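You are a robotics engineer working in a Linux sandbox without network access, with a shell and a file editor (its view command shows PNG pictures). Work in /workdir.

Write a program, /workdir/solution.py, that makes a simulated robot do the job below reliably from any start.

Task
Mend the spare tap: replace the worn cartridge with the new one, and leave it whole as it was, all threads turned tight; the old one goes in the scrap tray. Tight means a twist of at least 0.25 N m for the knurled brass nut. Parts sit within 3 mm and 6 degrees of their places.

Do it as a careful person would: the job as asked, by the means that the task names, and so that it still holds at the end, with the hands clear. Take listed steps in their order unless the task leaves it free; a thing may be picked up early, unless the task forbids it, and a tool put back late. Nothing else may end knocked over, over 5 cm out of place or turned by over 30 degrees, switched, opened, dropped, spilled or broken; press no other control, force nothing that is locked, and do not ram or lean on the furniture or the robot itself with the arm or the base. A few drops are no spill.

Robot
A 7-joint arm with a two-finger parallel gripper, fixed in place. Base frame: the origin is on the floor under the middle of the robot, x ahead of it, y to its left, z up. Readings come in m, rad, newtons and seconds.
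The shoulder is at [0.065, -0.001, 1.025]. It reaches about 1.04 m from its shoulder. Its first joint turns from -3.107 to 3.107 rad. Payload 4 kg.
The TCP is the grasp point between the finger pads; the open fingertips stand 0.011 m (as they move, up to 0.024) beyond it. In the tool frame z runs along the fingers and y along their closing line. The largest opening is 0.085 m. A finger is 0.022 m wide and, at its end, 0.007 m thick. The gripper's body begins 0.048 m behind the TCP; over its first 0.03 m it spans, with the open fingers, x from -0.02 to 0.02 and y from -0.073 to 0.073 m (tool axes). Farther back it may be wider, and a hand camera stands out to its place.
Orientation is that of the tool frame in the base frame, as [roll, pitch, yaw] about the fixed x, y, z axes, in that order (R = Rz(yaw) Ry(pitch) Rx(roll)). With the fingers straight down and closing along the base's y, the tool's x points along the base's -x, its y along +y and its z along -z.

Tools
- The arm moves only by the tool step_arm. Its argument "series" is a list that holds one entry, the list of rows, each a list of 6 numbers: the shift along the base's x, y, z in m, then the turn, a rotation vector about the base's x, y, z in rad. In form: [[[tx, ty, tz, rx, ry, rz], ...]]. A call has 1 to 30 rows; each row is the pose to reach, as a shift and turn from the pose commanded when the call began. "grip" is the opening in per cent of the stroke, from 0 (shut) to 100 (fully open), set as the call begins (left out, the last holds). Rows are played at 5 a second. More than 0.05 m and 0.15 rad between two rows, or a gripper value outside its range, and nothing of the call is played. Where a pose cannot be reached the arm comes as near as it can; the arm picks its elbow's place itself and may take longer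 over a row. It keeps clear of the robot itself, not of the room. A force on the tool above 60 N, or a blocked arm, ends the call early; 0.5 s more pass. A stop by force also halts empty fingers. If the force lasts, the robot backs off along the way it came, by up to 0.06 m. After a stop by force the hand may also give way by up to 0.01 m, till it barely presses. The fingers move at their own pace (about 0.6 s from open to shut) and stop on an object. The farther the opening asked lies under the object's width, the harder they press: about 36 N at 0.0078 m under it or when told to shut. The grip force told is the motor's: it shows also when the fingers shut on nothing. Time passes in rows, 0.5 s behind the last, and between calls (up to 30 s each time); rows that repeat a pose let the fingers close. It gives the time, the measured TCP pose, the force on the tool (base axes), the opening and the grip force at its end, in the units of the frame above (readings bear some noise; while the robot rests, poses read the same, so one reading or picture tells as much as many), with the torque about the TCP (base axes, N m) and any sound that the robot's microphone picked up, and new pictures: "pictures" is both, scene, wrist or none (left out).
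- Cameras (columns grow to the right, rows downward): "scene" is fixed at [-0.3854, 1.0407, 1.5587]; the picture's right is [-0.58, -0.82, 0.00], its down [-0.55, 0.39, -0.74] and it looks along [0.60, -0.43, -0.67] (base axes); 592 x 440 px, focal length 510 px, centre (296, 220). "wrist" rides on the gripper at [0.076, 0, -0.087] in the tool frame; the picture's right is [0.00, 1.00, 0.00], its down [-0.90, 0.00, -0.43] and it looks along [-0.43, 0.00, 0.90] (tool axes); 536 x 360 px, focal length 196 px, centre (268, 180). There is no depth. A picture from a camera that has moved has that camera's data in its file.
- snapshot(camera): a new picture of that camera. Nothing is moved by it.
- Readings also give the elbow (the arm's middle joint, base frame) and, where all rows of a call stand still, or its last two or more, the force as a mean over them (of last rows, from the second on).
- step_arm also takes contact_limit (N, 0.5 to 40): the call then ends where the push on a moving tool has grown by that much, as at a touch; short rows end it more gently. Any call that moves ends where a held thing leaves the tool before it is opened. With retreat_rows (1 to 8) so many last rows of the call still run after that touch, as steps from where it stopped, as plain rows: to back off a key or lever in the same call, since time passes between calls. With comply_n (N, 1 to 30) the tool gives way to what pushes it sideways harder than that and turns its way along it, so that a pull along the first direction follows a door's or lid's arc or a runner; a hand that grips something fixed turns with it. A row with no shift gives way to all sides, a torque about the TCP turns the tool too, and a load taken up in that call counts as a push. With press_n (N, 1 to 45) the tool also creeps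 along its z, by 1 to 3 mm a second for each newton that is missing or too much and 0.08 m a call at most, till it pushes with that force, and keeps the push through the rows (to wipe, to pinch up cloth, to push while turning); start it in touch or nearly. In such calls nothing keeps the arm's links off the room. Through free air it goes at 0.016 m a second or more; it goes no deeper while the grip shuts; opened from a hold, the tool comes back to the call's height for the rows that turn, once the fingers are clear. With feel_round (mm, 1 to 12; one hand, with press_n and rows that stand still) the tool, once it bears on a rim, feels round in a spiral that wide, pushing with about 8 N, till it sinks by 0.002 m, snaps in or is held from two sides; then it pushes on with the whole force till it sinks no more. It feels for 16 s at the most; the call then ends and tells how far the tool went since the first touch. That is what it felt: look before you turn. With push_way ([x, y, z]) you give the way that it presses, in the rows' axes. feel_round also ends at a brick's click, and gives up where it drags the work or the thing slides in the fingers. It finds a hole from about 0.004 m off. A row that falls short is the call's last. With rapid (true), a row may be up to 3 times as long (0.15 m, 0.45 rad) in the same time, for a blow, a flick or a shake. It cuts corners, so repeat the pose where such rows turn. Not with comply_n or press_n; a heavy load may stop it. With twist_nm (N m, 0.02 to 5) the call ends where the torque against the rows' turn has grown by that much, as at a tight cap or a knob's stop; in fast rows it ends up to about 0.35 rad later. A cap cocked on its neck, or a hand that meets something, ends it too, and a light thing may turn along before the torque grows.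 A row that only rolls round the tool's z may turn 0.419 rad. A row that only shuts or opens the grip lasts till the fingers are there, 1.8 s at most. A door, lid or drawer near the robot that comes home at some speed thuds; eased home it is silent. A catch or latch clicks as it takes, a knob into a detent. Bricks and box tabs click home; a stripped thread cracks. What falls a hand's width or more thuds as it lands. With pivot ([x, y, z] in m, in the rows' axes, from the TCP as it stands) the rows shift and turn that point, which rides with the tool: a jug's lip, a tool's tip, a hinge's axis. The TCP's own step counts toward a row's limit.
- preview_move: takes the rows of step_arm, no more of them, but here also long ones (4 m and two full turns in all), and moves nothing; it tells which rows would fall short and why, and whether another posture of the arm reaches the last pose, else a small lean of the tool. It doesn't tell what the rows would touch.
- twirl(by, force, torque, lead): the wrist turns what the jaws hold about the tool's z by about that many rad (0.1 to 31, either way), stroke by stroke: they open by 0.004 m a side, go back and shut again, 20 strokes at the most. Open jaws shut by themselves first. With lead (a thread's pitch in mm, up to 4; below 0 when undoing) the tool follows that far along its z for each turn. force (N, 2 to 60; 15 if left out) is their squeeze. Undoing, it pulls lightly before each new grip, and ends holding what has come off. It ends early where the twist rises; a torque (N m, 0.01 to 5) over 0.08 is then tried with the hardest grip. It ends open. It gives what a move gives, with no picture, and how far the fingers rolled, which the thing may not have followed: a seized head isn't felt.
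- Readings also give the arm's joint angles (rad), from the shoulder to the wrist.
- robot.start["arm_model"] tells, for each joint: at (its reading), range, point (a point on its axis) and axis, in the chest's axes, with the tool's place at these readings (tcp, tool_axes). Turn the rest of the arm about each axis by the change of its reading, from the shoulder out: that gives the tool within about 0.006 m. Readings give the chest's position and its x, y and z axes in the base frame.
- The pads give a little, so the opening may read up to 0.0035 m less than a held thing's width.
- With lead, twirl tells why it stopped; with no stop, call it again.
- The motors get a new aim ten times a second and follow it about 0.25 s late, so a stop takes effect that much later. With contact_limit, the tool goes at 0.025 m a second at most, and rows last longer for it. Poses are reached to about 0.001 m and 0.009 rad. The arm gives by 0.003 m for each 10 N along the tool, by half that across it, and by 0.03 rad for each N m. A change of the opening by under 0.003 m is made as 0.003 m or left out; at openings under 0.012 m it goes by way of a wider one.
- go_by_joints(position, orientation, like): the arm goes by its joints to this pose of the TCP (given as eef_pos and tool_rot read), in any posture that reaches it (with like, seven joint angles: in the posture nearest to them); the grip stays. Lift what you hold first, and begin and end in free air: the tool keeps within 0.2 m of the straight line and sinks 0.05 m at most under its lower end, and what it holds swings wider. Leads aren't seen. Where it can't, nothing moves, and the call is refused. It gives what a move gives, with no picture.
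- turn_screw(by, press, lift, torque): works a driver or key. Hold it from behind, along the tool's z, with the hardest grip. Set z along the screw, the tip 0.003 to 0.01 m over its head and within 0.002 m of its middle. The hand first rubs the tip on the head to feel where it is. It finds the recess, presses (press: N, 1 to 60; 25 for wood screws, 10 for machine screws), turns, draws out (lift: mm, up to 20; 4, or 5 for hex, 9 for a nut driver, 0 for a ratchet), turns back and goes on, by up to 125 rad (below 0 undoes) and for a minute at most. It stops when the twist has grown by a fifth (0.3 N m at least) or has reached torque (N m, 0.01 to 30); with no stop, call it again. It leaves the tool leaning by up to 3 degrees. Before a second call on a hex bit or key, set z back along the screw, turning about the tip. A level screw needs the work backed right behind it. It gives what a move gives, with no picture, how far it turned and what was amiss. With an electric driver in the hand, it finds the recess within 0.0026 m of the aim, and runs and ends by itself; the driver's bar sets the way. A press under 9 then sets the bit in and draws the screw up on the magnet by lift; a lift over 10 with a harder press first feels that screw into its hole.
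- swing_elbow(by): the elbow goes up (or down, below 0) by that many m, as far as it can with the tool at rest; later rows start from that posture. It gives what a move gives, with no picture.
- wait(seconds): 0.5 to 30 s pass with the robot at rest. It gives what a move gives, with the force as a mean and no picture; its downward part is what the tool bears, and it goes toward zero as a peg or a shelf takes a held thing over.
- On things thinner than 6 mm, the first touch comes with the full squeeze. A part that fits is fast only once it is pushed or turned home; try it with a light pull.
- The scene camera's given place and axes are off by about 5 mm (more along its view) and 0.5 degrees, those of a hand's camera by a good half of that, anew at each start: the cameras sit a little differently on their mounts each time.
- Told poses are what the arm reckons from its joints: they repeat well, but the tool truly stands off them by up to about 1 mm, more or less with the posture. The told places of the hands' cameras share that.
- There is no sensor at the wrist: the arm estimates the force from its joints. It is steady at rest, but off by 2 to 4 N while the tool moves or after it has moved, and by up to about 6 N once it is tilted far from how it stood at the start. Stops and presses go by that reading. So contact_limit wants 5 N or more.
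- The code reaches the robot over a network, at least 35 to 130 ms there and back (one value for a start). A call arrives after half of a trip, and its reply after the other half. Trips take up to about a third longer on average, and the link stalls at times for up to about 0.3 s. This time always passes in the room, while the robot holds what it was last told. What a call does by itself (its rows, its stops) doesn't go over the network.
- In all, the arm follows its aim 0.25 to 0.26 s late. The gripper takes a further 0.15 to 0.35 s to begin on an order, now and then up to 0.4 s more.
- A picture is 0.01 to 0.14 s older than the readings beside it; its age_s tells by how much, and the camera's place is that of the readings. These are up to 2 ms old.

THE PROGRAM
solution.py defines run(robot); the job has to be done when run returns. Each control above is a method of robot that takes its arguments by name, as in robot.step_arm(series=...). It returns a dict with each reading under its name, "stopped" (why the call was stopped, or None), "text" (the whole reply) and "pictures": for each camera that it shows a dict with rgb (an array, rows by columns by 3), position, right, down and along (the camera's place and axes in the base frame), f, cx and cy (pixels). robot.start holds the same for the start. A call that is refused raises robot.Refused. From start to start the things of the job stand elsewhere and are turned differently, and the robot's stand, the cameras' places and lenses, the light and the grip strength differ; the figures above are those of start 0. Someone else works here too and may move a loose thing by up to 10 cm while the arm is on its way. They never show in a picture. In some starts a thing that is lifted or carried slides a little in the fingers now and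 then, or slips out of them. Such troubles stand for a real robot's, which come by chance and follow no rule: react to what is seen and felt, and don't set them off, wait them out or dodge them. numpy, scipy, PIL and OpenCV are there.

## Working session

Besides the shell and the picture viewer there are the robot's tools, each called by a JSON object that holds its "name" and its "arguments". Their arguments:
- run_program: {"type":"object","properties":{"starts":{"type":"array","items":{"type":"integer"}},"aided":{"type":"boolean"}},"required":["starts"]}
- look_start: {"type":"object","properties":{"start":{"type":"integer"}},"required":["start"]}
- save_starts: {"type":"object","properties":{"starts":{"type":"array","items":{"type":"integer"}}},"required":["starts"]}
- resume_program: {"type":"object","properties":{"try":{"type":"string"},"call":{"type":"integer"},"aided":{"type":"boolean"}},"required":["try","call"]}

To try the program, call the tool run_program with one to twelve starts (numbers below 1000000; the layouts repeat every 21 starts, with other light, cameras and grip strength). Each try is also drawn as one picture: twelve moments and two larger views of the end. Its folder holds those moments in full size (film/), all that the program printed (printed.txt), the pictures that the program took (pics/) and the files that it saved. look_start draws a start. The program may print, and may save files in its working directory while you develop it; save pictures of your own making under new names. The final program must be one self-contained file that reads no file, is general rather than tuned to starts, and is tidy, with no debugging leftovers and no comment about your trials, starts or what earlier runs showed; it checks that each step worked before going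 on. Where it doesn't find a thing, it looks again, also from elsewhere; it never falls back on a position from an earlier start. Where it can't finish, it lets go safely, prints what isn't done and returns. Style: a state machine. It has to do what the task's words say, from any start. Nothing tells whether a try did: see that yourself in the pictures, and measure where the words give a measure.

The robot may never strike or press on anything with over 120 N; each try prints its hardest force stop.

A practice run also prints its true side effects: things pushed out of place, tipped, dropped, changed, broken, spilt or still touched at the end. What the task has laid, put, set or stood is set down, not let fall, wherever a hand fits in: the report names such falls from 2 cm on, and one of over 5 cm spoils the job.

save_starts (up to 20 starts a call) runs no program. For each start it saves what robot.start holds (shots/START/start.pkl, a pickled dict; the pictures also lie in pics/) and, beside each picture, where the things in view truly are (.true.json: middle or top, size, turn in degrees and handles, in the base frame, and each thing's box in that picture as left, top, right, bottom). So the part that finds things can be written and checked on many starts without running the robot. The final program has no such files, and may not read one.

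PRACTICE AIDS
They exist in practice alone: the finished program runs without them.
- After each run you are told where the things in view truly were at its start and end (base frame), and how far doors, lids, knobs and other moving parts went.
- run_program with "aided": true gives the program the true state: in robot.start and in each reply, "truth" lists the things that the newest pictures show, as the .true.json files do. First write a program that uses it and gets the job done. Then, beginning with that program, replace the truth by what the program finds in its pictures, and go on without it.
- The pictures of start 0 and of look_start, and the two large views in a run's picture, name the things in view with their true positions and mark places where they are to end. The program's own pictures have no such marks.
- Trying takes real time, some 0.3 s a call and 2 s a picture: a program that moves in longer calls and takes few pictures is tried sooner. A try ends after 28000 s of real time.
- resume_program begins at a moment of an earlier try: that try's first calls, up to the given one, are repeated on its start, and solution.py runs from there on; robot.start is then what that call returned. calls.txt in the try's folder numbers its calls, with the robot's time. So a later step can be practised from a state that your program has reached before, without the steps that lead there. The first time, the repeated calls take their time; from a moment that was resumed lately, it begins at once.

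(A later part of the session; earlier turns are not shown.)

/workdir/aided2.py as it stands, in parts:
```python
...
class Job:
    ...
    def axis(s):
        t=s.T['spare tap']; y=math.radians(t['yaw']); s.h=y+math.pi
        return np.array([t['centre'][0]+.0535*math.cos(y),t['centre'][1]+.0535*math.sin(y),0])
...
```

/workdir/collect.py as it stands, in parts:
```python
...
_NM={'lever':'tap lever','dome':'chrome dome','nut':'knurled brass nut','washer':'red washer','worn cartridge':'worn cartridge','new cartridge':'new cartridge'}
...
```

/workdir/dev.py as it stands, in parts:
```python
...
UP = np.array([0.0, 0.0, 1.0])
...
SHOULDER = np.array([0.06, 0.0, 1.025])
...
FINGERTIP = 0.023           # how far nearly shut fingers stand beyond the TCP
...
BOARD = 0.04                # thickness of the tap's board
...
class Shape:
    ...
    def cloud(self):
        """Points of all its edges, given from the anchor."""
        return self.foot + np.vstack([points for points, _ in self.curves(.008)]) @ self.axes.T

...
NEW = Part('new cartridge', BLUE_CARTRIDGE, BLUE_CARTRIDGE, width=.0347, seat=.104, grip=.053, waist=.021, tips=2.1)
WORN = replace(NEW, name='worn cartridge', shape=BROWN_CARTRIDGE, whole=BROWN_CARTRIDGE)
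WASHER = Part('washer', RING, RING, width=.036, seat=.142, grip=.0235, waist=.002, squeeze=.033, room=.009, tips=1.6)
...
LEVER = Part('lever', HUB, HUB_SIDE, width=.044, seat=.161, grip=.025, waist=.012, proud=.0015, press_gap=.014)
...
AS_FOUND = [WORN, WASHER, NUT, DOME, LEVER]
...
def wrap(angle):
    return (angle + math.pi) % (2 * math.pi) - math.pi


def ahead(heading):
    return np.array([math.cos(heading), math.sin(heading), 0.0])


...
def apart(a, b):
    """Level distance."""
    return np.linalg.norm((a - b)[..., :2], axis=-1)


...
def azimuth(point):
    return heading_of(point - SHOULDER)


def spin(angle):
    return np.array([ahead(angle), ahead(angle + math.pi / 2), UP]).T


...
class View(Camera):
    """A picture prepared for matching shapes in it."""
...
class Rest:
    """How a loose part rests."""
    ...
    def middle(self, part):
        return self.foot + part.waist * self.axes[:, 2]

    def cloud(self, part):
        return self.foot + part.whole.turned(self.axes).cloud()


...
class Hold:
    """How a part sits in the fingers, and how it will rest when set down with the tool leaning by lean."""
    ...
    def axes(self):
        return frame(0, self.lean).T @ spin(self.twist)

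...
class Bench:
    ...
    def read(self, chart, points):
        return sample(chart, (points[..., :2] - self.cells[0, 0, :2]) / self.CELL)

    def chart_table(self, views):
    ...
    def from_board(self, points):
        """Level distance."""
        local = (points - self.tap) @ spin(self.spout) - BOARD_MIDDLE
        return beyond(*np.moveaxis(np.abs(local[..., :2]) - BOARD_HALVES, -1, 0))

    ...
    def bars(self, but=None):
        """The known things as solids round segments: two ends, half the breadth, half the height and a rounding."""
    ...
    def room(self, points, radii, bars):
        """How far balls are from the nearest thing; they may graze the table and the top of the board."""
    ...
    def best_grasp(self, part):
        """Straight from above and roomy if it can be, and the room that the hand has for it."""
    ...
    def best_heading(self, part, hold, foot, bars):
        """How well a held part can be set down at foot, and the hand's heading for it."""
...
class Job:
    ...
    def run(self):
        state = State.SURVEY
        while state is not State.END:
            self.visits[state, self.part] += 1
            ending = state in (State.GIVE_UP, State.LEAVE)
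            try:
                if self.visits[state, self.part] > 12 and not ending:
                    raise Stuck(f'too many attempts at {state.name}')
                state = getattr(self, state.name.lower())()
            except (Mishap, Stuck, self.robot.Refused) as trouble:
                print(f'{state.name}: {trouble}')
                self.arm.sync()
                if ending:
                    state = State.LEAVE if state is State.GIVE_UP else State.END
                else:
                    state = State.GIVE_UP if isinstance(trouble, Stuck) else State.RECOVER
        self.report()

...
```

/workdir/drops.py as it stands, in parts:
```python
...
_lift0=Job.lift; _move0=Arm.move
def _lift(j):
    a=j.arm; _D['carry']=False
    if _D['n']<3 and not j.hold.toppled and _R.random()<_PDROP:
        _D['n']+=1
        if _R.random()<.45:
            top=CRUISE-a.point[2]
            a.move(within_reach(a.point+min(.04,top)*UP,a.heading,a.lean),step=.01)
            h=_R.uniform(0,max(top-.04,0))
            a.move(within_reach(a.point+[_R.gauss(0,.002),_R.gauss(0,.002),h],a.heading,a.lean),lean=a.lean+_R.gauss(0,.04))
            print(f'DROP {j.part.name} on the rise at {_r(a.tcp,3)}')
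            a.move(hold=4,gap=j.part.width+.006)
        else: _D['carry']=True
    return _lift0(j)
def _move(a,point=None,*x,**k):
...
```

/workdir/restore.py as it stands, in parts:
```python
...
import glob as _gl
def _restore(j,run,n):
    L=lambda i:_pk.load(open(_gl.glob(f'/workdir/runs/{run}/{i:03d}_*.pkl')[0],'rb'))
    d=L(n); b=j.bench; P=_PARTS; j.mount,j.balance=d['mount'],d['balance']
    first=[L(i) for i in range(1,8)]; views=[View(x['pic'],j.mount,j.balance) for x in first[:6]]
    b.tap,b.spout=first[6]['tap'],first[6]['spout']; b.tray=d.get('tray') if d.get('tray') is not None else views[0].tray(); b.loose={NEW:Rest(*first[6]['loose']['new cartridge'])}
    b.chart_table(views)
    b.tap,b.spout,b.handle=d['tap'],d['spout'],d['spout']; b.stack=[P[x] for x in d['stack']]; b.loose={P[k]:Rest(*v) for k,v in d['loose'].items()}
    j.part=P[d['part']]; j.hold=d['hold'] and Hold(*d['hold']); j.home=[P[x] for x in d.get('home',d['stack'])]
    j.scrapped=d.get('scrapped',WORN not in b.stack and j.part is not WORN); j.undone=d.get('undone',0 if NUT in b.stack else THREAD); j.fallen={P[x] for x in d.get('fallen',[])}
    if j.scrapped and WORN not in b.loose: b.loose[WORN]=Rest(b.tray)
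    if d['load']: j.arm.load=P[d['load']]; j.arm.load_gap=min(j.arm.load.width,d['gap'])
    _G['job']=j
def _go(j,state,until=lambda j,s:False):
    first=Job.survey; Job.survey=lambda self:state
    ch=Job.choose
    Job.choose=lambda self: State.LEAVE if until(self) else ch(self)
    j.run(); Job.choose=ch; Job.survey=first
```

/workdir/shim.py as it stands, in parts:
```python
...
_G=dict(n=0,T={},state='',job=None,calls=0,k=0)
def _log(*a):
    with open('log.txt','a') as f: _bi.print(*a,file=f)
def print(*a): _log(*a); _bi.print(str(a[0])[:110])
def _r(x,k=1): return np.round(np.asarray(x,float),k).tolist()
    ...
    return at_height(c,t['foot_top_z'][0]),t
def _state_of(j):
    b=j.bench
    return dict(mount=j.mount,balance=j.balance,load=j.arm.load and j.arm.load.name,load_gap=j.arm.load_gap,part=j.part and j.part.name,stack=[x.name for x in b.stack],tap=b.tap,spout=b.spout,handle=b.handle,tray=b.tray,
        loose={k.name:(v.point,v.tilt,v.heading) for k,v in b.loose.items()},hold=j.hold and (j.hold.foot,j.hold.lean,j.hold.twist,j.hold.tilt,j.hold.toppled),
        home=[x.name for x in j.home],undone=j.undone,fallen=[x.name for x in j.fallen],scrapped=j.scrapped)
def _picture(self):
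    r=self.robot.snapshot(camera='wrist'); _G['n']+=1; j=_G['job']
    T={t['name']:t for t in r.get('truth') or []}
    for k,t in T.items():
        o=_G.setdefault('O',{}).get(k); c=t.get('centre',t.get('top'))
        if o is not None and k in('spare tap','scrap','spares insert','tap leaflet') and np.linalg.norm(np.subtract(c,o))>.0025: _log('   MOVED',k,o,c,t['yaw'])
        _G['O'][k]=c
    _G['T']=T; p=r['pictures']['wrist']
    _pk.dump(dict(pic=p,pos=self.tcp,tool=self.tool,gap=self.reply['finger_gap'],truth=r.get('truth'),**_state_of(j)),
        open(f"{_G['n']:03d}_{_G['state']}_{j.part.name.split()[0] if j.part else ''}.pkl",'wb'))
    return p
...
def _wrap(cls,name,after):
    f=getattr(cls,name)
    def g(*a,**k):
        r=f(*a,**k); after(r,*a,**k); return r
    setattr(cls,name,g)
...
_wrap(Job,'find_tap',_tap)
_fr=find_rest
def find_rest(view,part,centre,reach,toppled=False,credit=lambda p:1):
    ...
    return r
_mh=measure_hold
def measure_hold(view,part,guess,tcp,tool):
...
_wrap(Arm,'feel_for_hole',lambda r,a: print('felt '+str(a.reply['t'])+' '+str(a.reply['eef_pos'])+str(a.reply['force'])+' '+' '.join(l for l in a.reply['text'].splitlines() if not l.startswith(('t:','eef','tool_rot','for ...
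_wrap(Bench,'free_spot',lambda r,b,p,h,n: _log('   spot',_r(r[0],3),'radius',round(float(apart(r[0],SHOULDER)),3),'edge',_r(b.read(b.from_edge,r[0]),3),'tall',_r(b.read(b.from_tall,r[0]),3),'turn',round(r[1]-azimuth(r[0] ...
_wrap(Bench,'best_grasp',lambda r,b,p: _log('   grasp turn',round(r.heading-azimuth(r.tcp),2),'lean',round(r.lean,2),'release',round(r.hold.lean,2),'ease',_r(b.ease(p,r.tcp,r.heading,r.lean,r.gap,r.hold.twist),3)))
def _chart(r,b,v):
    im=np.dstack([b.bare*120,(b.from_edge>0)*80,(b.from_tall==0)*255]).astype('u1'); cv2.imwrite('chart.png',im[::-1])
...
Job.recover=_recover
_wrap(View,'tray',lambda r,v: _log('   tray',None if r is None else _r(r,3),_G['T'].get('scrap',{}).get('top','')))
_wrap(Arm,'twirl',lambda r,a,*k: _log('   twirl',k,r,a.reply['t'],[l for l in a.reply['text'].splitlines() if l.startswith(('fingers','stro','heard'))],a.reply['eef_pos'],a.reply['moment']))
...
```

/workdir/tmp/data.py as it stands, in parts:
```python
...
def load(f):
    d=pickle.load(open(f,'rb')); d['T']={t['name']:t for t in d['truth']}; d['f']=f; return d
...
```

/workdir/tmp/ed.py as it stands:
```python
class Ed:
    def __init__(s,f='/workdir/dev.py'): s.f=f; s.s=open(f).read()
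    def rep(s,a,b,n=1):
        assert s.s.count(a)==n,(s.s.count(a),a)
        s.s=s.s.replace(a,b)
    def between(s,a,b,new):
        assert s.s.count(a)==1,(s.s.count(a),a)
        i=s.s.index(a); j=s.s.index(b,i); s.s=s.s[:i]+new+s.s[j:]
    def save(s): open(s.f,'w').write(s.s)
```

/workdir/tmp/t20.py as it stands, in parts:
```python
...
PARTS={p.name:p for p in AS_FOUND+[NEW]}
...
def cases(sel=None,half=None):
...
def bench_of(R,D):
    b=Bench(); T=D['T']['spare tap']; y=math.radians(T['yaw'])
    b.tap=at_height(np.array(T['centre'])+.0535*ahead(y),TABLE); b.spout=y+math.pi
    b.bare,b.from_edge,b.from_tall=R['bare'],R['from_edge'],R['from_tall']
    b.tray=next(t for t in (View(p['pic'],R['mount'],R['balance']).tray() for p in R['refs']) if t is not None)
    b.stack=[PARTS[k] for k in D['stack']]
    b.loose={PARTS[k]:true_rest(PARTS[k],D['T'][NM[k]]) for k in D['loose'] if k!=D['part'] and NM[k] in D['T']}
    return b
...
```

View /workdir/tmp/o.png

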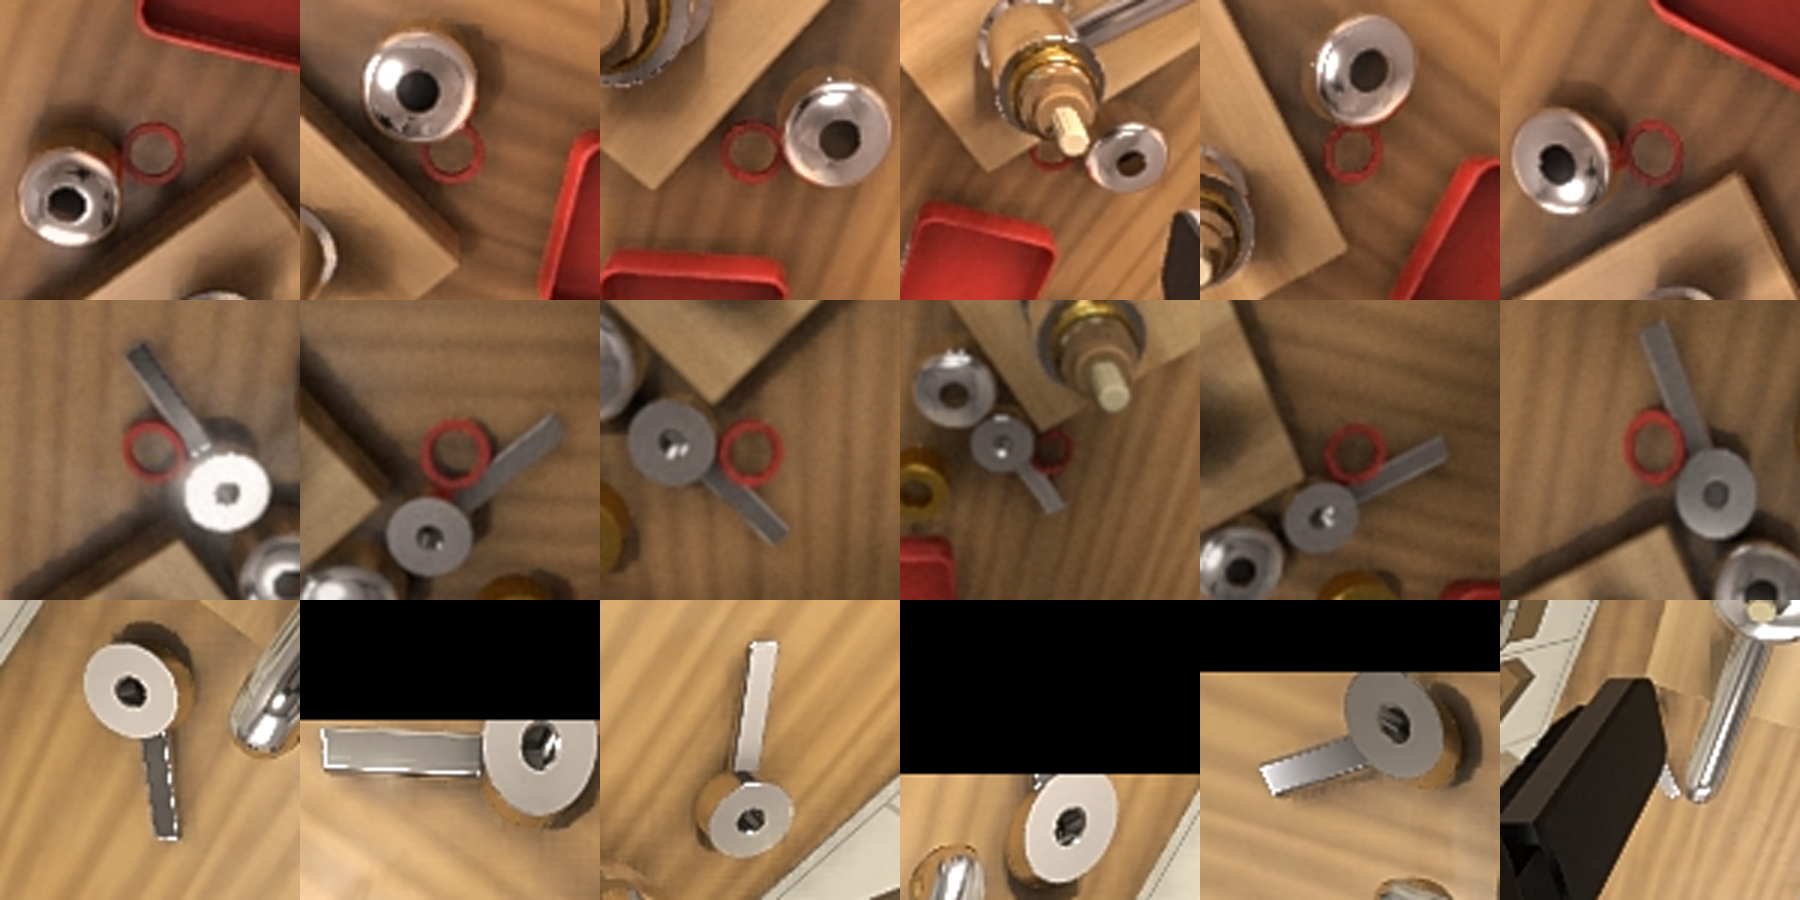

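```bash
cd /workdir/tmp; python3 - <<'E'
from ed import Ed
e=Ed()
e.rep('''    lowest = ((rest.cloud(part) - middle) @ tool @ up).min()
''','''    lowest = ((rest.cloud(part) - middle) @ tool @ up).min()
    lowest_finger = (FINGERTIP * UP + np.outer([-.011, .011], ahead(0))) @ up
''')
e.rep('''        pads = np.array([0, 0, depth])
        for room, narrow''','''        pads = np.array([0, 0, depth])
        fall = max(lowest + pads @ up - lowest_finger.min(), 0)
        for room, narrow''')
e.rep('''                            Hold(pads + lowest * up, release, twist, toppled=True), cost + shallow + narrow,
                            .003 + abs(span - part.width))
''','''                            Hold(pads + (lowest - fall) * up, release, twist, toppled=True),
                            cost + shallow + narrow + fall, .003 + abs(span - part.width))
''')
e.rep("            if room > -.002:\n","            if room > -.006:\n")
e.save()
E
cd ..; cat > tmp/t26.py <<'E'
from t20 import *
rng=np.random.default_rng(int(sys.argv[1])); part=PARTS[sys.argv[2]]; N=int(sys.argv[3])
C=[(tag,R,D) for tag,R,D in cases() if tag.endswith(':1')]
res=[]
for i in range(N):
    tag,R,D=C[i%len(C)]; b=bench_of(R,D); b.loose={NEW:b.loose[NEW]} if part is not NEW else {}
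    b.stack=[p for p in AS_FOUND if p.seat<part.seat and AS_FOUND.index(p)<(AS_FOUND.index(part) if part is not NEW else 0)] if part in(WASHER,NEW,WORN) else AS_FOUND[:AS_FOUND.index(part)]
    while True:
        l=np.array([rng.uniform(-.12,.2),rng.uniform(-.11,.11),0]); p=b.tap+spin(b.spout)@l; d=b.from_board(p)
        ax=np.eye(3); h=0
        if part in(NEW,WORN): ax=Rotation.from_euler('ZY',[rng.uniform(0,6.28),math.pi/2]).as_matrix(); r=Rest(p+.0174*UP-.021*ax[:,2],ax)
        elif part is not WASHER and rng.random()<.5: ax=spin(rng.uniform(0,6.28))@np.diag([1,-1,-1]); r=Rest(p+part.height*UP,ax)
        else: r=Rest(p,spin(rng.uniform(0,6.28)))
        c=r.cloud(part)
        if d<-.003: r.foot=r.foot+BOARD*UP
        elif b.from_board(c).min()<0: continue
        c=r.cloud(part)
        if apart(c,b.tap).min()>.031 and b.room(c,0,b.bars(part)[:2]+b.bars(part)[-5:]).min()>-.003: break
    b.loose[part]=r; t0=time.time()
    try: g,room=b.best_grasp(part); s='lean %.2f rel %.2f turn %.1f room %d'%(g.lean,g.hold.lean,g.heading-azimuth(p),room*1000)
    except Stuck: room=-1; s='STUCK'
    res.append(room)
    if room<.002: print(tag,np.round(l[:2]*1000),'tilt %d'%math.degrees(r.tilt),'r%.2f out %.1f'%(apart(p,SHOULDER),wrap(azimuth(p)-b.spout)),s,'%.0fs'%(time.time()-t0),flush=True)
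res=np.array(res); print(part.name,'stuck',(res==-1).mean(),'<0',(res<0).mean(),'<5mm',(res<.005).mean())
E
(python3 tmp/t26.py 0 washer 60; python3 tmp/t26.py 0 dome 20) > tmp/a.txt 2>&1 & (python3 tmp/t26.py 1 nut 30; python3 tmp/t26.py 1 'worn cartridge' 25) > tmp/b.txt 2>&1; wait; cat tmp/a.txt tmp/b.txt
```

```text
105:1 [194.  41.] tilt 0 r0.70 out -0.6 lean 1.20 rel 1.20 turn -1.2 room 1 2s
106:1 [100. -24.] tilt 0 r0.61 out -1.6 lean 0.30 rel 0.30 turn -2.8 room -2 2s
104:1 [184.  -9.] tilt 0 r0.62 out -0.8 lean 1.00 rel 1.00 turn -1.6 room -5 2s
101:1 [ 52. -13.] tilt 0 r0.65 out -0.6 lean 1.20 rel 1.20 turn -1.4 room 0 2s
103:1 [-101.  -26.] tilt 0 r0.75 out -2.2 lean 0.30 rel 0.30 turn -0.9 room -1 1s
105:1 [-97.  -0.] tilt 0 r0.53 out -1.0 lean 0.00 rel 0.00 turn -2.2 room 1 3s
107:1 [112. -91.] tilt 0 r0.55 out -1.9 lean 0.00 rel 0.00 turn 0.1 room 1 2s
washer stuck 0.0 <0 0.05 <5mm 0.16666666666666666
105:1 [ 77. -26.] tilt 0 r0.65 out -0.8 STUCK 2s
dome stuck 0.05 <0 0.05 <5mm 0.1
101:1 [146. -96.] tilt 0 r0.77 out -0.6 lean 0.30 rel 0.30 turn -0.6 room -2 2s
103:1 [ 89. -15.] tilt 0 r0.65 out -1.9 lean 1.20 rel 1.20 turn 0.5 room 0 3s
105:1 [199. -56.] tilt 180 r0.76 out -0.7 STUCK 7s
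102:1 [ 85. -26.] tilt 180 r0.66 out -1.7 lean 0.00 rel 0.00 turn 0.0 room -5 12s
104:1 [119. -13.] tilt 180 r0.58 out -0.9 lean 1.20 rel 1.20 turn -0.8 room -2 12s
nut stuck 0.03333333333333333 <0 0.16666666666666666 <5mm 0.2
Traceback (most recent call last):
  File "/workdir/tmp/t26.py", line 20, in <module>
    try: g,room=b.best_grasp(part); s='lean %.2f rel %.2f turn %.1f room %d'%(g.lean,g.hold.lean,g.heading-azimuth(p),room*1000)
                ~~~~~~~~~~~~^^^^^^
  File "/workdir/dev.py", line 1032, in best_grasp
    for grasp in (toppled_grasps if rest.tilt else upright_grasps)(part, rest, outward + turn, lean)]
                 ~~~~~~~~~~~~~~~~~~~~~~~~~~~~~~~~~~~~~~~~~~~~~~~~~^^^^^^^^^^^^^^^^^^^^^^^^^^^^^^^^^^
  File "/workdir/dev.py", line 908, in toppled_grasps
    cost = .04 * steps + .03 * abs(math.sin(2 * math.asin(axis[1]))) + .05 * (ideal - release) + .01 * abs(lean)
                                                ~~~~~~~~~^^^^^^^^^
ValueError: math domain error
```

```bash
cd /workdir/tmp; python3 - <<'E'
from ed import Ed
e=Ed()
e.rep('''    cost = .04 * steps + .03 * abs(math.sin(2 * math.asin(axis[1]))) + .05 * (ideal - release) + .01 * abs(lean)
''','''    askew = abs(axis[1]) * math.hypot(axis[0], axis[2])
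    cost = .04 * steps + .06 * askew + .05 * (ideal - release) + .01 * abs(lean)
''')
e.rep("except (Mishap, Stuck, self.robot.Refused) as trouble:","except (Mishap, Stuck, self.robot.Refused, ValueError) as trouble:")
e.save()
s=Ed('/workdir/shim.py')
s.between("def _state_of(j):","def _picture(self):",'''def _state_of(j):
    b=j.bench
    return dict(mount=j.mount,balance=j.balance,load=j.arm.load and j.arm.load.name,load_gap=j.arm.load_gap,part=j.part and j.part.name,stack=[x.name for x in b.stack],tap=b.tap,spout=b.spout,handle=b.handle,tray=b.tray,
        loose={k.name:(v.foot,v.axes) for k,v in b.loose.items()},hold=j.hold and (j.hold.foot,j.hold.lean,j.hold.twist,j.hold.toppled),
        home=[x.name for x in j.home],undone=j.undone,scrapped=j.scrapped,round=j.round,last_seen=j.last_seen,misses=list(b.misses),bumps=list(b.bumps))
''')
s.between("_fr=find_rest","_mh=measure_hold",'''def _rest(kind,part,r,b=None):
    t=_G['T'].get(_NM[part.name]); c=r.foot+r.axes@([.032,0,.0165] if part is LEVER else [0,0,part.height/2])
    _log('  ',kind,part.name,round(float(r.score),2),_r(r.middle(part),3),*(('tapframe',_r((r.middle(part)-b.tap)@spin(b.spout)*1000,0)) if b else ()),'tilt',round(math.degrees(r.tilt)),*(('err',_r((c-t['centre'])*1000),'tilt',t['tilt']) if t else ()))
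_wrap(Bench,'find',lambda r,b,v,p,c:_rest(f'find{len(v)}',p,r,b))
_fs=find_standing
def find_standing(view,part,*a,**k):
    r=_fs(view,part,*a,**k); _rest('standing',part,r); return r
''')
s.between("_wrap(Bench,'free_spot'","def _chart(",'''_wrap(Bench,'free_spot',lambda r,b,p,h,n: _log('   spot',_r(r[0],3),'radius',round(float(apart(r[0],SHOULDER)),3),'edge',_r(b.read(b.from_edge,r[0]),3),'tall',_r(b.read(b.from_tall,r[0]),3),'turn',round(r[1]-azimuth(r[0]),2),'ease',_r(b.best_heading(p,h,r[0],b.bars(p))[0],3)))
_wrap(Bench,'best_grasp',lambda r,b,p: _log('   grasp turn',round(r[0].heading-azimuth(r[0].tcp),2),'lean',round(r[0].lean,2),'release',round(r[0].hold.lean,2),'gap',round(r[0].gap,3),'room',round(r[1],3),'r',round(float(apart(r[0].tcp,SHOULDER)),2)))
''')
s.rep("None if r is None else _r(r,3)","None if r is None else _r(r.mean(0),3)")
s.save()
d=Ed('/workdir/drops.py')
d.rep("def _lift(j):","def _lift(j,warily=False):")
d.rep("if _D['n']<3 and not j.hold.toppled and","if _D['n']<3 and not j.hold.toppled and not warily and")
d.rep("return _lift0(j)","return _lift0(j,warily)")
d.save()
r=Ed('/workdir/restore.py')
r.between("def _restore(","def _go(",'''def _restore(j,run,n):
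    L=lambda i:_pk.load(open(_gl.glob(f'/workdir/runs/{run}/{i:03d}_*.pkl')[0],'rb'))
    d=L(n); b=j.bench; P=_PARTS; j.mount,j.balance=d['mount'],d['balance']
    k=int(sorted(_gl.glob(f'/workdir/runs/{run}/*_calibrate_*.pkl'))[-1].split('/')[-1][:3])
    first=[L(i) for i in [1,*range(k-10,k+1)]]; views=[View(x['pic'],j.mount,j.balance) for x in first]; f=first[-1]
    b.tap,b.spout,b.tray=f['tap'],f['spout'],f['tray']; b.loose={NEW:Rest(*f['loose']['new cartridge'])}
    b.chart_table(views); j.round,j.first_round=f['round'],views[-6:]
    b.tap,b.spout,b.handle,b.tray=d['tap'],d['spout'],d['handle'],d['tray']; b.stack=[P[x] for x in d['stack']]; b.loose={P[k]:Rest(*v) for k,v in d['loose'].items()}
    j.part=P[d['part']]; j.hold=d['hold'] and Hold(*d['hold']); j.home=[P[x] for x in d['home']]
    j.scrapped,j.undone,j.last_seen=d['scrapped'],d['undone'],d['last_seen']
    if d['load']: j.arm.load=P[d['load']]; j.arm.load_gap=min(j.arm.load.width,d['gap'])
    _G['job']=j
''')
r.save()
E
cd ..; cat collect.py; cat dev.py shim.py > solution.py; python3 -c "import solution"; timeout 300 python3 tmp/t26.py 1 'worn cartridge' 20
```

```text
# ---- data on fallen parts (practice only): the harness lets each part go and pictures where it ends
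import random as _rnd, pickle as _pk
_R=_rnd.Random()
_NM={'lever':'tap lever','dome':'chrome dome','nut':'knurled brass nut','washer':'red washer','worn cartridge':'worn cartridge','new cartridge':'new cartridge'}
def run(robot):
    j=Job(robot); a=j.arm; b=j.bench; T={}
    def shot():
        r=robot.snapshot(camera='wrist'); t={x['name']:x for x in r.get('truth') or []}; T.update(t)
        return dict(pic=r['pictures']['wrist'],pos=a.tcp,tool=a.tool,truth=t)
    while j.survey() is not State.CALIBRATE: pass
    j.calibrate(); out=azimuth(b.tap)
    poses=[(lookout(out+t),out+t,.5) for t in (-.5,0,.5)]+[(b.tap+.30*UP-.05*ahead(out)+.04*ahead(out+t),out+t,0) for t in (1.5,0,-1.5)]
    def refs():
        L=[]
        for p in poses: a.travel(*p,gap=STROKE); L.append(shot())
        return L
    _pk.dump(dict(refs=refs(),mount=j.mount,balance=j.balance,tap=b.tap,spout=b.spout,tray=b.tray,bare=b.bare,from_edge=b.from_edge,from_tall=b.from_tall,new=b.loose[NEW].point),open('ref.pkl','wb'))
    mode={}
    def lift(self):
        part=j.part; top=CRUISE-a.point[2]
        a.move(within_reach(a.point+min(.04,top)*UP,a.heading,a.lean),step=.01)
        if mode['rise']:
            a.move(within_reach(a.point+[_R.gauss(0,.003),_R.gauss(0,.003),_R.uniform(0,max(top-.04,0))],a.heading,a.lean),lean=a.lean+_R.gauss(0,.05))
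            a.move(hold=4,gap=part.width+.006)
        a.rise()
        goal=at_height(b.tap if part is NEW else b.free_spot(part,j.hold,a.point)[0],CRUISE)
        f=_R.uniform(.5,1) if part is NEW else _R.uniform(.1,.8)
        a.move(within_reach(a.point+f*(goal-a.point),a.heading,0),lean=0)
        a.move(within_reach(goal,a.heading,0) if _R.random()<.5 else None,hold=4,gap=part.width+.006)
    Job.lift=lift
    k=0
    for part in (LEVER,DOME,NUT,WASHER,WORN,NEW):
        j.part=part
        for attempt in range(3):
            mode['rise']=attempt==0 and _R.random()<(.6 if part in (LEVER,WORN,NEW) else .3)
            try:
                s=j.pick_up() if part is NEW else j.take_off()
                if s is State.UNSCREW: j.unscrew()
                if s is State.SETTLE: j.track_down=lambda *x:None; j.settle(); continue
            except Mishap as e:
                a.sync()
                if 'slipped' not in str(e): print(e); a.load=None; j.free_hand(); continue
            j.free_hand(); robot.wait(seconds=2)
            T.pop(_NM[part.name],None); wide=refs(); t=T.get(_NM[part.name]); near=[]
            if t and t['centre'][2]>.7:
                c=np.array(t['centre'])
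                for turn in (-1.5,0,1.5):
                    a.travel(at_height(c,max(CRUISE,c[2]+.09))+.03*ahead(azimuth(c)+turn),azimuth(c)+turn); near.append(shot())
                t=T[_NM[part.name]]
            k+=1; print(part.name,mode['rise'],t and (t['centre'],t['tilt']))
            _pk.dump(dict(part=part.name,wide=wide,near=near,true=t,T=dict(T),stack=[x.name for x in b.stack],tap=b.tap,loose={p.name:r.point for p,r in b.loose.items()}),open(f'drop_{k}.pkl','wb'))
            if t and t['centre'][2]>.84 and apart(np.array(t['centre']),b.tap)<.04:
                if part is NEW: return
                j.track_down=lambda *x:None; j.settle()
                if part in b.stack: continue
            elif t and t['centre'][2]>.7: b.loose[part]=Rest(at_height(np.array(t['centre']),TABLE))
            break
        else: return
106:1 [101.   0.] tilt 90 r0.58 out -1.6 lean 0.00 rel -0.00 turn -1.2 room -2 10s
107:1 [126.   6.] tilt 89 r0.45 out -2.0 lean 0.00 rel -0.00 turn -1.2 room 1 6s
worn cartridge stuck 0.0 <0 0.05 <5mm 0.15
```

```bash
cd /workdir; cat dev.py shim.py drops.py > solution.py
```

```text
(no output)
```

{"name": "run_program", "arguments": {"starts": [132,133,134,135], "aided": true}}

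```text
start 132: the program ran to its end; ended at 906 s after 486 calls; force stops 0; side effects: none; picture: runs/032_start132/film.png
truly, at the start (base frame, m): spare tap middle [0.37, 0.621, 0.806], turned -49.0 degrees; new cartridge middle [0.044, 0.736, 0.781], turned -43.0 degrees; chrome dome middle [0.404, 0.58, 0.879], turned -49.0 degrees; tap lever middle [0.383, 0.605, 0.918], turned -49.0 degrees; scrap top [0.458, 0.314, 0.744], turned -79.0 degrees; scrap tray middle [0.458, 0.314, 0.755], turned -79.0 degrees
truly, at the end (base frame, m): spare tap middle [0.37, 0.62, 0.806], turned -49.0 degrees; chrome dome middle [0.404, 0.58, 0.879], turned 11.0 degrees; tap lever middle [0.383, 0.604, 0.918], turned -49.0 degrees; worn cartridge middle [0.457, 0.314, 0.78], turned -141.0 degrees; scrap top [0.458, 0.314, 0.744], turned -79.0 degrees; scrap tray middle [0.458, 0.314, 0.755], turned -79.0 degrees
DROP dome on the way at [0.453, 0.496, 0.971]
SET_DOWN: the dome slipped out of the fingers
DROP dome on the way at [0.521, 0.358, 0.971]
SET_DOWN: the dome slipped out of the fingers
DROP dome on the rise at [0.879, 0.409, 0.848]
PICK_UP: the dome slipped out of the fingers
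The tap is mended.

start 133: the program ran to its end; ended at 1061 s after 599 calls; force stops 0; side effects: none; picture: runs/032_start133/film.png
truly, at the start (base frame, m): spare tap middle [0.368, 0.546, 0.806], turned -54.0 degrees; new cartridge middle [0.167, 0.726, 0.781], turned 139.0 degrees; chrome dome middle [0.399, 0.503, 0.879], turned -54.0 degrees; tap lever middle [0.381, 0.529, 0.918], turned -54.0 degrees; scrap top [0.642, 0.344, 0.744], turned -51.0 degrees; scrap tray middle [0.642, 0.344, 0.755], turned -51.0 degrees
truly, at the end (base frame, m): spare tap middle [0.368, 0.546, 0.806], turned -55.0 degrees; chrome dome middle [0.399, 0.503, 0.879], turned -129.0 degrees; tap lever middle [0.381, 0.529, 0.918], turned -55.0 degrees; worn cartridge middle [0.638, 0.338, 0.78], turned -149.0 degrees; scrap top [0.642, 0.344, 0.744], turned -51.0 degrees
DROP washer on the rise at [0.403, 0.501, 0.965]
TAKE_OFF: the washer slipped out of the fingers
DROP new cartridge on the rise at [0.177, 0.616, 0.95]
PICK_UP: the new cartridge slipped out of the fingers
DROP washer on the way at [0.438, 0.442, 0.969]
FIT: the washer slipped out of the fingers
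PICK_UP: the fingers met something beside the nut
The tap is mended.

start 134: the program ran to its end; ended at 860 s after 486 calls; force stops 0; side effects: tp worn was dropped, not set down; picture: runs/032_start134/film.png
truly, at the start (base frame, m): spare tap middle [0.372, 0.363, 0.806], turned -81.0 degrees; new cartridge middle [0.131, 0.619, 0.781], turned 130.0 degrees; chrome dome middle [0.38, 0.311, 0.879], turned -81.0 degrees; tap lever middle [0.376, 0.343, 0.918], turned -81.0 degrees; scrap top [0.49, 0.136, 0.744], turned -44.0 degrees
truly, at the end (base frame, m): spare tap middle [0.372, 0.363, 0.806], turned -81.0 degrees; new cartridge middle [0.131, 0.619, 0.781], turned 130.0 degrees; red washer middle [0.24, 0.521, 0.742], turned -109.0 degrees; knurled brass nut middle [0.601, 0.241, 0.755], turned -114.0 degrees; chrome dome middle [0.501, 0.401, 0.761], turned -137.0 degrees; tap lever middle [0.589, 0.334, 0.756], turned -153.0 degrees; worn cartridge middle [0.368, 0.148, 0.758], turned -31.0 degrees; scrap top [0.49, 0.136, 0.744], turned -44.0 degrees; scrap tray middle [0.49, 0.136, 0.755], turned -44.0 degrees
DROP lever on the rise at [0.381, 0.309, 0.97]
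TAKE_OFF: the lever slipped out of the fingers
DROP worn cartridge on the way at [0.402, 0.222, 0.97]
SCRAP: the worn cartridge slipped out of the fingers
SEARCH: the worn cartridge is not to be seen
Not done: the new cartridge is not home on the tap; the washer is not home on the tap; the nut is not home on

start 135: the program ran to its end; ended at 871 s after 460 calls; force stops 0; side effects: none; picture: runs/032_start135/film.png
truly, at the start (base frame, m): spare tap middle [0.307, 0.377, 0.806], turned -28.0 degrees; new cartridge middle [0.009, 0.652, 0.781], turned 53.0 degrees; chrome dome middle [0.354, 0.352, 0.879], turned -28.0 degrees; tap lever middle [0.326, 0.367, 0.918], turned -28.0 degrees; scrap top [0.465, 0.2, 0.744], turned -48.0 degrees; scrap tray middle [0.465, 0.2, 0.755], turned -48.0 degrees
truly, at the end (base frame, m): spare tap middle [0.307, 0.376, 0.806], turned -29.0 degrees; chrome dome middle [0.354, 0.35, 0.879], turned 45.0 degrees; tap lever middle [0.326, 0.366, 0.918], turned -29.0 degrees; worn cartridge middle [0.467, 0.201, 0.78], turned -126.0 degrees; scrap top [0.465, 0.2, 0.744], turned -48.0 degrees; scrap tray middle [0.465, 0.2, 0.755], turned -48.0 degrees
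DROP dome on the way at [0.408, 0.369, 0.969]
SET_DOWN: the dome slipped out of the fingers
DROP lever on the way at [0.413, 0.471, 0.97]
FIT: the lever slipped out of the fingers
The tap is mended.
```

```bash
cd /workdir; sed -n '/scrap worn/,$p' runs/032_start134/log.txt | cut -c1-170 | head -70; ls runs/032_start134/*.pkl | tail -70 | head -8
```

```text
[422.0] scrap worn cartridge (pic 41)
DROP worn cartridge on the way at [0.402, 0.222, 0.97]
SCRAP: the worn cartridge slipped out of the fingers
   at [0.4264, 0.1188, 0.9701] 0.0403 0.2  ['heard: thud']
    [([0.368, 0.148, 0.758], -31.0, 90)]
[427.0] recover worn cartridge (pic 41)
[428.2] search worn cartridge (pic 41)
   find3 worn cartridge 0.15 [0.407, 0.137, 0.764] tapframe [-176.0, -3.0, 24.0] tilt 69 err [27.9, -4.1, 10.8] tilt 90
   find3 worn cartridge 0.28 [0.376, 0.16, 0.759] tapframe [-149.0, 25.0, 19.0] tilt 86 err [0.3, -0.2, 1.6] tilt 90
   find3 worn cartridge 0.21 [0.385, 0.306, 0.87] tapframe [-5.0, -4.0, 130.0] tilt 124 err [8.0, 166.0, 103.5] tilt 90
   find3 worn cartridge 0.16 [0.351, 0.144, 0.758] tapframe [-161.0, 52.0, 18.0] tilt 91 err [-8.1, 8.2, 0.1] tilt 90
   find3 worn cartridge 0.0 [0.445, 0.285, 0.787] tapframe [-34.0, -60.0, 47.0] tilt 0 err [77.0, 137.0, 43.5] tilt 90
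[537.2] search worn cartridge (pic 62)
   find3 worn cartridge 0.17 [0.407, 0.139, 0.781] tapframe [-174.0, -2.0, 41.0] tilt 102 err [27.6, -0.4, 19.4] tilt 90
   find3 worn cartridge 0.29 [0.377, 0.16, 0.759] tapframe [-149.0, 24.0, 19.0] tilt 95 err [1.1, 0.2, -0.4] tilt 90
   find3 worn cartridge 0.18 [0.383, 0.309, 0.865] tapframe [-2.0, -2.0, 125.0] tilt 120 err [3.4, 166.9, 100.0] tilt 90
   find3 worn cartridge 0.14 [0.349, 0.142, 0.759] tapframe [-163.0, 54.0, 19.0] tilt 95 err [-10.4, 6.1, -0.5] tilt 90
   find3 worn cartridge 0.0 [0.445, 0.285, 0.787] tapframe [-34.0, -60.0, 47.0] tilt 0 err [77.0, 137.0, 43.5] tilt 90
   find3 worn cartridge 0.14 [0.382, 0.193, 0.784] tapframe [-117.0, 15.0, 44.0] tilt 120 err [11.0, 32.6, 19.2] tilt 90
   find3 worn cartridge 0.11 [0.513, 0.395, 0.769] tapframe [65.0, -143.0, 29.0] tilt 96 err [131.6, 242.3, 9.7] tilt 90
[680.9] search worn cartridge (pic 89)
   find3 worn cartridge 0.17 [0.408, 0.143, 0.782] tapframe [-170.0, -4.0, 42.0] tilt 104 err [28.0, 2.5, 20.7] tilt 90
   find3 worn cartridge 0.3 [0.377, 0.16, 0.758] tapframe [-149.0, 24.0, 18.0] tilt 87 err [0.8, 0.0, 1.1] tilt 90
   find3 worn cartridge 0.2 [0.378, 0.319, 0.868] tapframe [8.0, 1.0, 128.0] tilt 125 err [11.5, 159.1, 101.2] tilt 90
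   find3 worn cartridge 0.16 [0.351, 0.143, 0.758] tapframe [-162.0, 53.0, 18.0] tilt 89 err [-9.3, 7.3, -0.3] tilt 90
   find3 worn cartridge 0.0 [0.44, 0.285, 0.787] tapframe [-34.0, -55.0, 47.0] tilt 0 err [72.0, 137.0, 43.5] tilt 90
   find3 worn cartridge 0.17 [0.364, 0.208, 0.784] tapframe [-99.0, 30.0, 44.0] tilt 105 err [-1.8, 46.4, 22.5] tilt 90
   find3 worn cartridge 0.12 [0.518, 0.403, 0.771] tapframe [73.0, -149.0, 31.0] tilt 60 err [138.0, 259.7, 19.9] tilt 90
   find3 worn cartridge 0.17 [0.408, 0.153, 0.771] tapframe [-160.0, -5.0, 31.0] tilt 108 err [28.3, 12.8, 8.8] tilt 90
   find3 worn cartridge 0.0 [0.45, 0.32, 0.775] tapframe [-0.0, -70.0, 35.0] tilt 0 err [82.0, 172.0, 31.5] tilt 90
SEARCH: the worn cartridge is not to be seen
[852.9] give_up worn cartridge (pic 122)
[858.0] leave worn cartridge (pic 122)
Not done: the new cartridge is not home on the tap; the washer is not home on the tap; the nut is not home on the tap; the dome is not home on the tap; the lever is not h
runs/032_start134/052_search_worn.pkl
runs/032_start134/053_search_worn.pkl
runs/032_start134/054_search_worn.pkl
runs/032_start134/055_search_worn.pkl
runs/032_start134/056_search_worn.pkl
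runs/032_start134/057_search_worn.pkl
runs/032_start134/058_search_worn.pkl
runs/032_start134/059_search_worn.pkl
```

```bash
cd /workdir; for s in 132 133 135; do echo == $s; grep -v -E '^   (roll|search|tap|hold|twirl|cal|tray|TRUE|at|lowered)|^     |take_off|unscrew|tighten|press|inspect' runs/032_start$s/log.txt | cut -c1-150 | awk '/DROP/{n=22} n>0{print; n--}'; done
```

```text
== 132
DROP dome on the way at [0.453, 0.496, 0.971]
SET_DOWN: the dome slipped out of the fingers
    [([0.465, 0.473, 0.761], -62.0, 0)]
[108.8] recover dome (pic 16)
[110.4] search dome (pic 16)
   find3 dome 0.33 [0.541, 0.319, 0.783] tapframe [-286.0, 68.0, 43.0] tilt 114 err [77.9, -153.3, 20.7] tilt 0
   find3 dome 0.51 [0.465, 0.472, 0.759] tapframe [-121.0, 26.0, 19.0] tilt 0 err [-0.2, -1.0, 0.5] tilt 0
[174.8] pick_up dome (pic 28)
   grasp turn -1.44 lean 0 release 0 gap 0.074 room 0.024 r 0.62
[191.0] set_down dome (pic 28)
   spot [0.58, 0.34, 0.74] radius 0.621 edge 0.263 tall 0.403 turn 0.0 ease 0.035
DROP dome on the way at [0.521, 0.358, 0.971]
SET_DOWN: the dome slipped out of the fingers
    [([0.893, 0.415, 0.761], -52.0, 0)]
[196.6] recover dome (pic 28)
[197.8] search dome (pic 28)
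   find3 dome 0.22 [0.545, 0.306, 0.78] tapframe [-299.0, 74.0, 40.0] tilt 123 err [-346.1, -108.7, 17.4] tilt 0
   find3 dome 0.51 [0.894, 0.414, 0.759] tapframe [-445.0, -261.0, 19.0] tilt 0 err [0.9, -0.6, 0.5] tilt 0
[257.1] pick_up dome (pic 40)
   grasp turn -0.2 lean 0.8 release 0.8 gap 0.074 room 0.126 r 0.92
DROP dome on the rise at [0.879, 0.409, 0.848]
PICK_UP: the dome slipped out of the fingers
    [([0.845, 0.406, 0.761], -53.0, 0)]
[284.1] recover dome (pic 40)
[299.0] search dome (pic 40)
   find3 dome 0.46 [0.846, 0.407, 0.759] tapframe [-420.0, -220.0, 19.0] tilt 0 err [1.4, 0.5, 0.5] tilt 0
[317.8] pick_up dome (pic 43)
   grasp turn 0.0 lean 0.6 release 0.6 gap 0.074 room 0.156 r 0.87
[345.3] set_down dome (pic 43)
   spot [0.6, 0.32, 0.74] radius 0.628 edge 0.238 tall 0.407 turn -0.7 ease 0.034
[461.1] set_down nut (pic 45)
   spot [0.44, 0.44, 0.74] radius 0.581 edge 0.235 tall 0.366 turn -2.1 ease 0.031
[505.8] set_down washer (pic 47)
   spot [0.3, 0.5, 0.74] radius 0.555 edge 0.179 tall 0.375 turn 0.7 ease 0.032
[534.4] scrap worn cartridge (pic 49)
   standing worn cartridge 0.46 [0.458, 0.314, 0.765] tilt 0 err [0.8, 0.1, -0.1] tilt 0
[553.9] locate new cartridge (pic 51)
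   grasp turn 0.0 lean 0.3 release 0.3 gap 0.053 room 0.163 r 0.73
   standing new cartridge 0.44 [0.044, 0.736, 0.766] tilt 0 err [0.4, 0.1, -0.7] tilt 0
[562.0] pick_up new cartridge (pic 52)
   grasp turn 0.0 lean 0.3 release 0.3 gap 0.053 room 0.159 r 0.73
[573.6] set_down new cartridge (pic 52)
== 133
DROP washer on the rise at [0.403, 0.501, 0.965]
TAKE_OFF: the washer slipped out of the fingers
    [([0.399, 0.503, 0.884], -52.0, 0)]
[254.9] recover washer (pic 20)
[257.1] search washer (pic 20)
   find3 washer 0.33 [0.399, 0.503, 0.884] tapframe [0.0, 0.0, 144.0] tilt 0 err [0.2, 0.2, 0.4] tilt 0
   find3 washer 0.0 [0.445, 0.46, 0.784] tapframe [-62.0, -12.0, 44.0] tilt 0 err [46.0, -43.0, -100.0] tilt 0
   find3 washer 0.12 [0.497, 0.364, 0.762] tapframe [-170.0, 1.0, 22.0] tilt 95 err [98.2, -138.8, -122.4] tilt 0
[344.3] set_down washer (pic 36)
   spot [0.52, 0.28, 0.74] radius 0.539 edge 0.084 tall 0.47 turn 0.35 ease 0.034
[374.1] scrap worn cartridge (pic 38)
   standing worn cartridge 0.39 [0.638, 0.338, 0.765] tilt 0 err [0.2, 0.3, -0.7] tilt 0
[392.6] locate new cartridge (pic 40)
   grasp turn 0.0 lean 0.3 release 0.3 gap 0.053 room 0.065 r 0.73
   standing new cartridge 0.38 [0.168, 0.726, 0.765] tilt 0 err [0.9, -0.2, -1.2] tilt 0
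[398.9] pick_up new cartridge (pic 41)
   grasp turn 0.0 lean 0.3 release 0.3 gap 0.053 room 0.067 r 0.73
[411.0] set_down new cartridge (pic 41)
   spot [0.18, 0.62, 0.74] radius 0.632 edge 0.088 tall 0.323 turn 0.35 ease 0.034
[426.2] locate new cartridge (pic 42)
   grasp turn 0.0 lean 0 release 0 gap 0.053 room 0.041 r 0.63
   standing new cartridge 0.44 [0.181, 0.621, 0.761] tilt 0 err [0.7, 0.7, -0.5] tilt 0
DROP new cartridge on the rise at [0.177, 0.616, 0.95]
PICK_UP: the new cartridge slipped out of the fingers
    [([0.179, 0.617, 0.776], 162.0, 0)]
[444.4] recover new cartridge (pic 43)
[446.4] search new cartridge (pic 43)
   find3 new cartridge 0.28 [0.179, 0.617, 0.762] tapframe [221.0, 113.0, 22.0] tilt 0 err [0.4, 0.5, 0.4] tilt 0
   find3 new cartridge 0.29 [0.179, 0.617, 0.762] tapframe [221.0, 113.0, 22.0] tilt 0 err [0.5, 0.5, 0.1] tilt 0
   find3 new cartridge 0.11 [0.397, 0.503, 0.862] tapframe [2.0, 3.0, 122.0] tilt 121 err [218.9, -126.0, 78.1] tilt 0
   find3 new cartridge 0.28 [0.18, 0.617, 0.762] tapframe [221.0, 113.0, 22.0] tilt 0 err [0.5, 0.1, 0.5] tilt 0
   find3 new cartridge 0.32 [0.179, 0.617, 0.762] tapframe [221.0, 113.0, 22.0] tilt 0 err [0.5, 0.4, 0.7] tilt 0
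[570.9] pick_up new cartridge (pic 64)
   grasp turn 0.0 lean 0 release 0 gap 0.053 room 0.041 r 0.63
[594.6] fit new cartridge (pic 64)
[607.7] locate washer (pic 66)
   grasp turn 0.8 lean 0 release 0 gap 0.045 room 0.033 r 0.54
   standing washer 0.64 [0.519, 0.28, 0.742] tilt 0 err [-0.0, -0.4, -0.2] tilt 0
[612.4] pick_up washer (pic 67)
   grasp turn 0.8 lean 0 release 0 gap 0.045 room 0.033 r 0.54
[625.1] fit washer (pic 67)
DROP washer on the way at [0.438, 0.442, 0.969]
FIT: the washer slipped out of the fingers
    [([0.436, 0.449, 0.782], -109.0, 0)]
[629.5] recover washer (pic 67)
[630.7] search washer (pic 67)
   find3 washer 0.43 [0.436, 0.449, 0.783] tapframe [-66.0, 1.0, 43.0] tilt 0 err [-0.0, -0.2, 1.4] tilt 0
[641.6] pick_up washer (pic 70)
   grasp turn -1.4 lean 0 release 0 gap 0.045 room 0.01 r 0.59
[665.0] fit washer (pic 70)
[679.4] locate nut (pic 72)
   grasp turn -0.4 lean 0 release 0 gap 0.067 room 0.03 r 0.67
   standing nut 0.53 [0.7, 0.2, 0.755] tilt 0 err [0.0, -0.0, -0.6] tilt 0
[687.0] pick_up nut (pic 73)
   grasp turn -0.4 lean 0 release 0 gap 0.067 room 0.03 r 0.67
PICK_UP: the fingers met something beside the nut
    [([0.703, 0.14, 0.755], -179.0, 0)]
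[690.4] recover nut (pic 73)
[695.1] search nut (pic 73)
   find3 nut 0.08 [0.705, 0.181, 0.773] tapframe [-439.0, -64.0, 33.0] tilt 94 err [0.7, 40.7, 18.6] tilt 0
   find3 nut 0.35 [0.703, 0.14, 0.757] tapframe [-471.0, -39.0, 17.0] tilt 0 err [0.2, 0.3, 1.0] tilt 0
   find3 nut 0.14 [0.399, 0.504, 0.875] tapframe [1.0, -0.0, 135.0] tilt 0 err [-303.9, 364.2, 119.4] tilt 0
   find3 nut 0.37 [0.703, 0.141, 0.757] tapframe [-471.0, -39.0, 17.0] tilt 0 err [0.2, 0.6, 1.3] tilt 0
== 135
DROP dome on the way at [0.408, 0.369, 0.969]
SET_DOWN: the dome slipped out of the fingers
    [([0.413, 0.372, 0.801], -33.0, 0)]
[111.6] recover dome (pic 16)
[113.1] search dome (pic 16)
   find3 dome 0.18 [0.451, 0.41, 0.773] tapframe [-56.0, -98.0, 33.0] tilt 104 err [39.0, 40.7, -28.2] tilt 0
   find3 dome 0.48 [0.413, 0.372, 0.798] tapframe [-41.0, -46.0, 58.0] tilt 0 err [0.5, -0.1, -1.0] tilt 0
[171.1] pick_up dome (pic 28)
   grasp turn 0.0 lean 0 release 0 gap 0.074 room 0.005 r 0.51
[196.8] set_down dome (pic 28)
   spot [0.5, 0.42, 0.74] radius 0.608 edge 0.361 tall 0.258 turn 0.0 ease 0.035
[307.4] set_down nut (pic 30)
   spot [0.32, 0.52, 0.74] radius 0.581 edge 0.305 tall 0.194 turn 0.0 ease 0.035
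[341.0] set_down washer (pic 32)
   spot [0.52, 0.32, 0.74] radius 0.56 edge 0.305 tall 0.362 turn 0.35 ease 0.034
[373.6] scrap worn cartridge (pic 34)
   standing worn cartridge 0.44 [0.468, 0.2, 0.765] tilt 0 err [0.8, -0.5, -0.3] tilt 0
[390.9] locate new cartridge (pic 36)
   grasp turn 0.0 lean 0 release 0 gap 0.053 room 0.117 r 0.65
   standing new cartridge 0.57 [0.01, 0.651, 0.765] tilt 0 err [0.5, -0.6, -1.3] tilt 0
[398.6] pick_up new cartridge (pic 37)
   grasp turn 0.0 lean 0 release 0 gap 0.053 room 0.119 r 0.65
DROP lever on the way at [0.413, 0.471, 0.97]
FIT: the lever slipped out of the fingers
    [([0.31, 0.49, 0.756], 1.0, 0)]
[676.8] recover lever (pic 49)
[678.4] search lever (pic 49)
   find3 lever 0.0 [0.37, 0.284, 0.812] tapframe [-45.0, 50.0, 72.0] tilt 0 err [91.8, -205.8, 60.5] tilt 0
   find3 lever 0.38 [0.339, 0.491, 0.76] tapframe [83.0, -115.0, 20.0] tilt 151 err [-1.5, 0.1, 15.4] tilt 0
   find3 lever 0.24 [0.347, 0.353, 0.91] tapframe [8.0, 2.0, 170.0] tilt 115 err [26.9, -126.5, 125.3] tilt 0
   find3 lever 0.45 [0.343, 0.49, 0.752] tapframe [79.0, -116.0, 12.0] tilt 0 err [1.3, -0.6, 0.5] tilt 0
[801.8] pick_up lever (pic 67)
   grasp turn 2.2 lean 0 release 0 gap 0.051 room 0.011 r 0.57
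[838.3] fit lever (pic 67)
[865.6] leave lever (pic 69)
The tap is mended.
```

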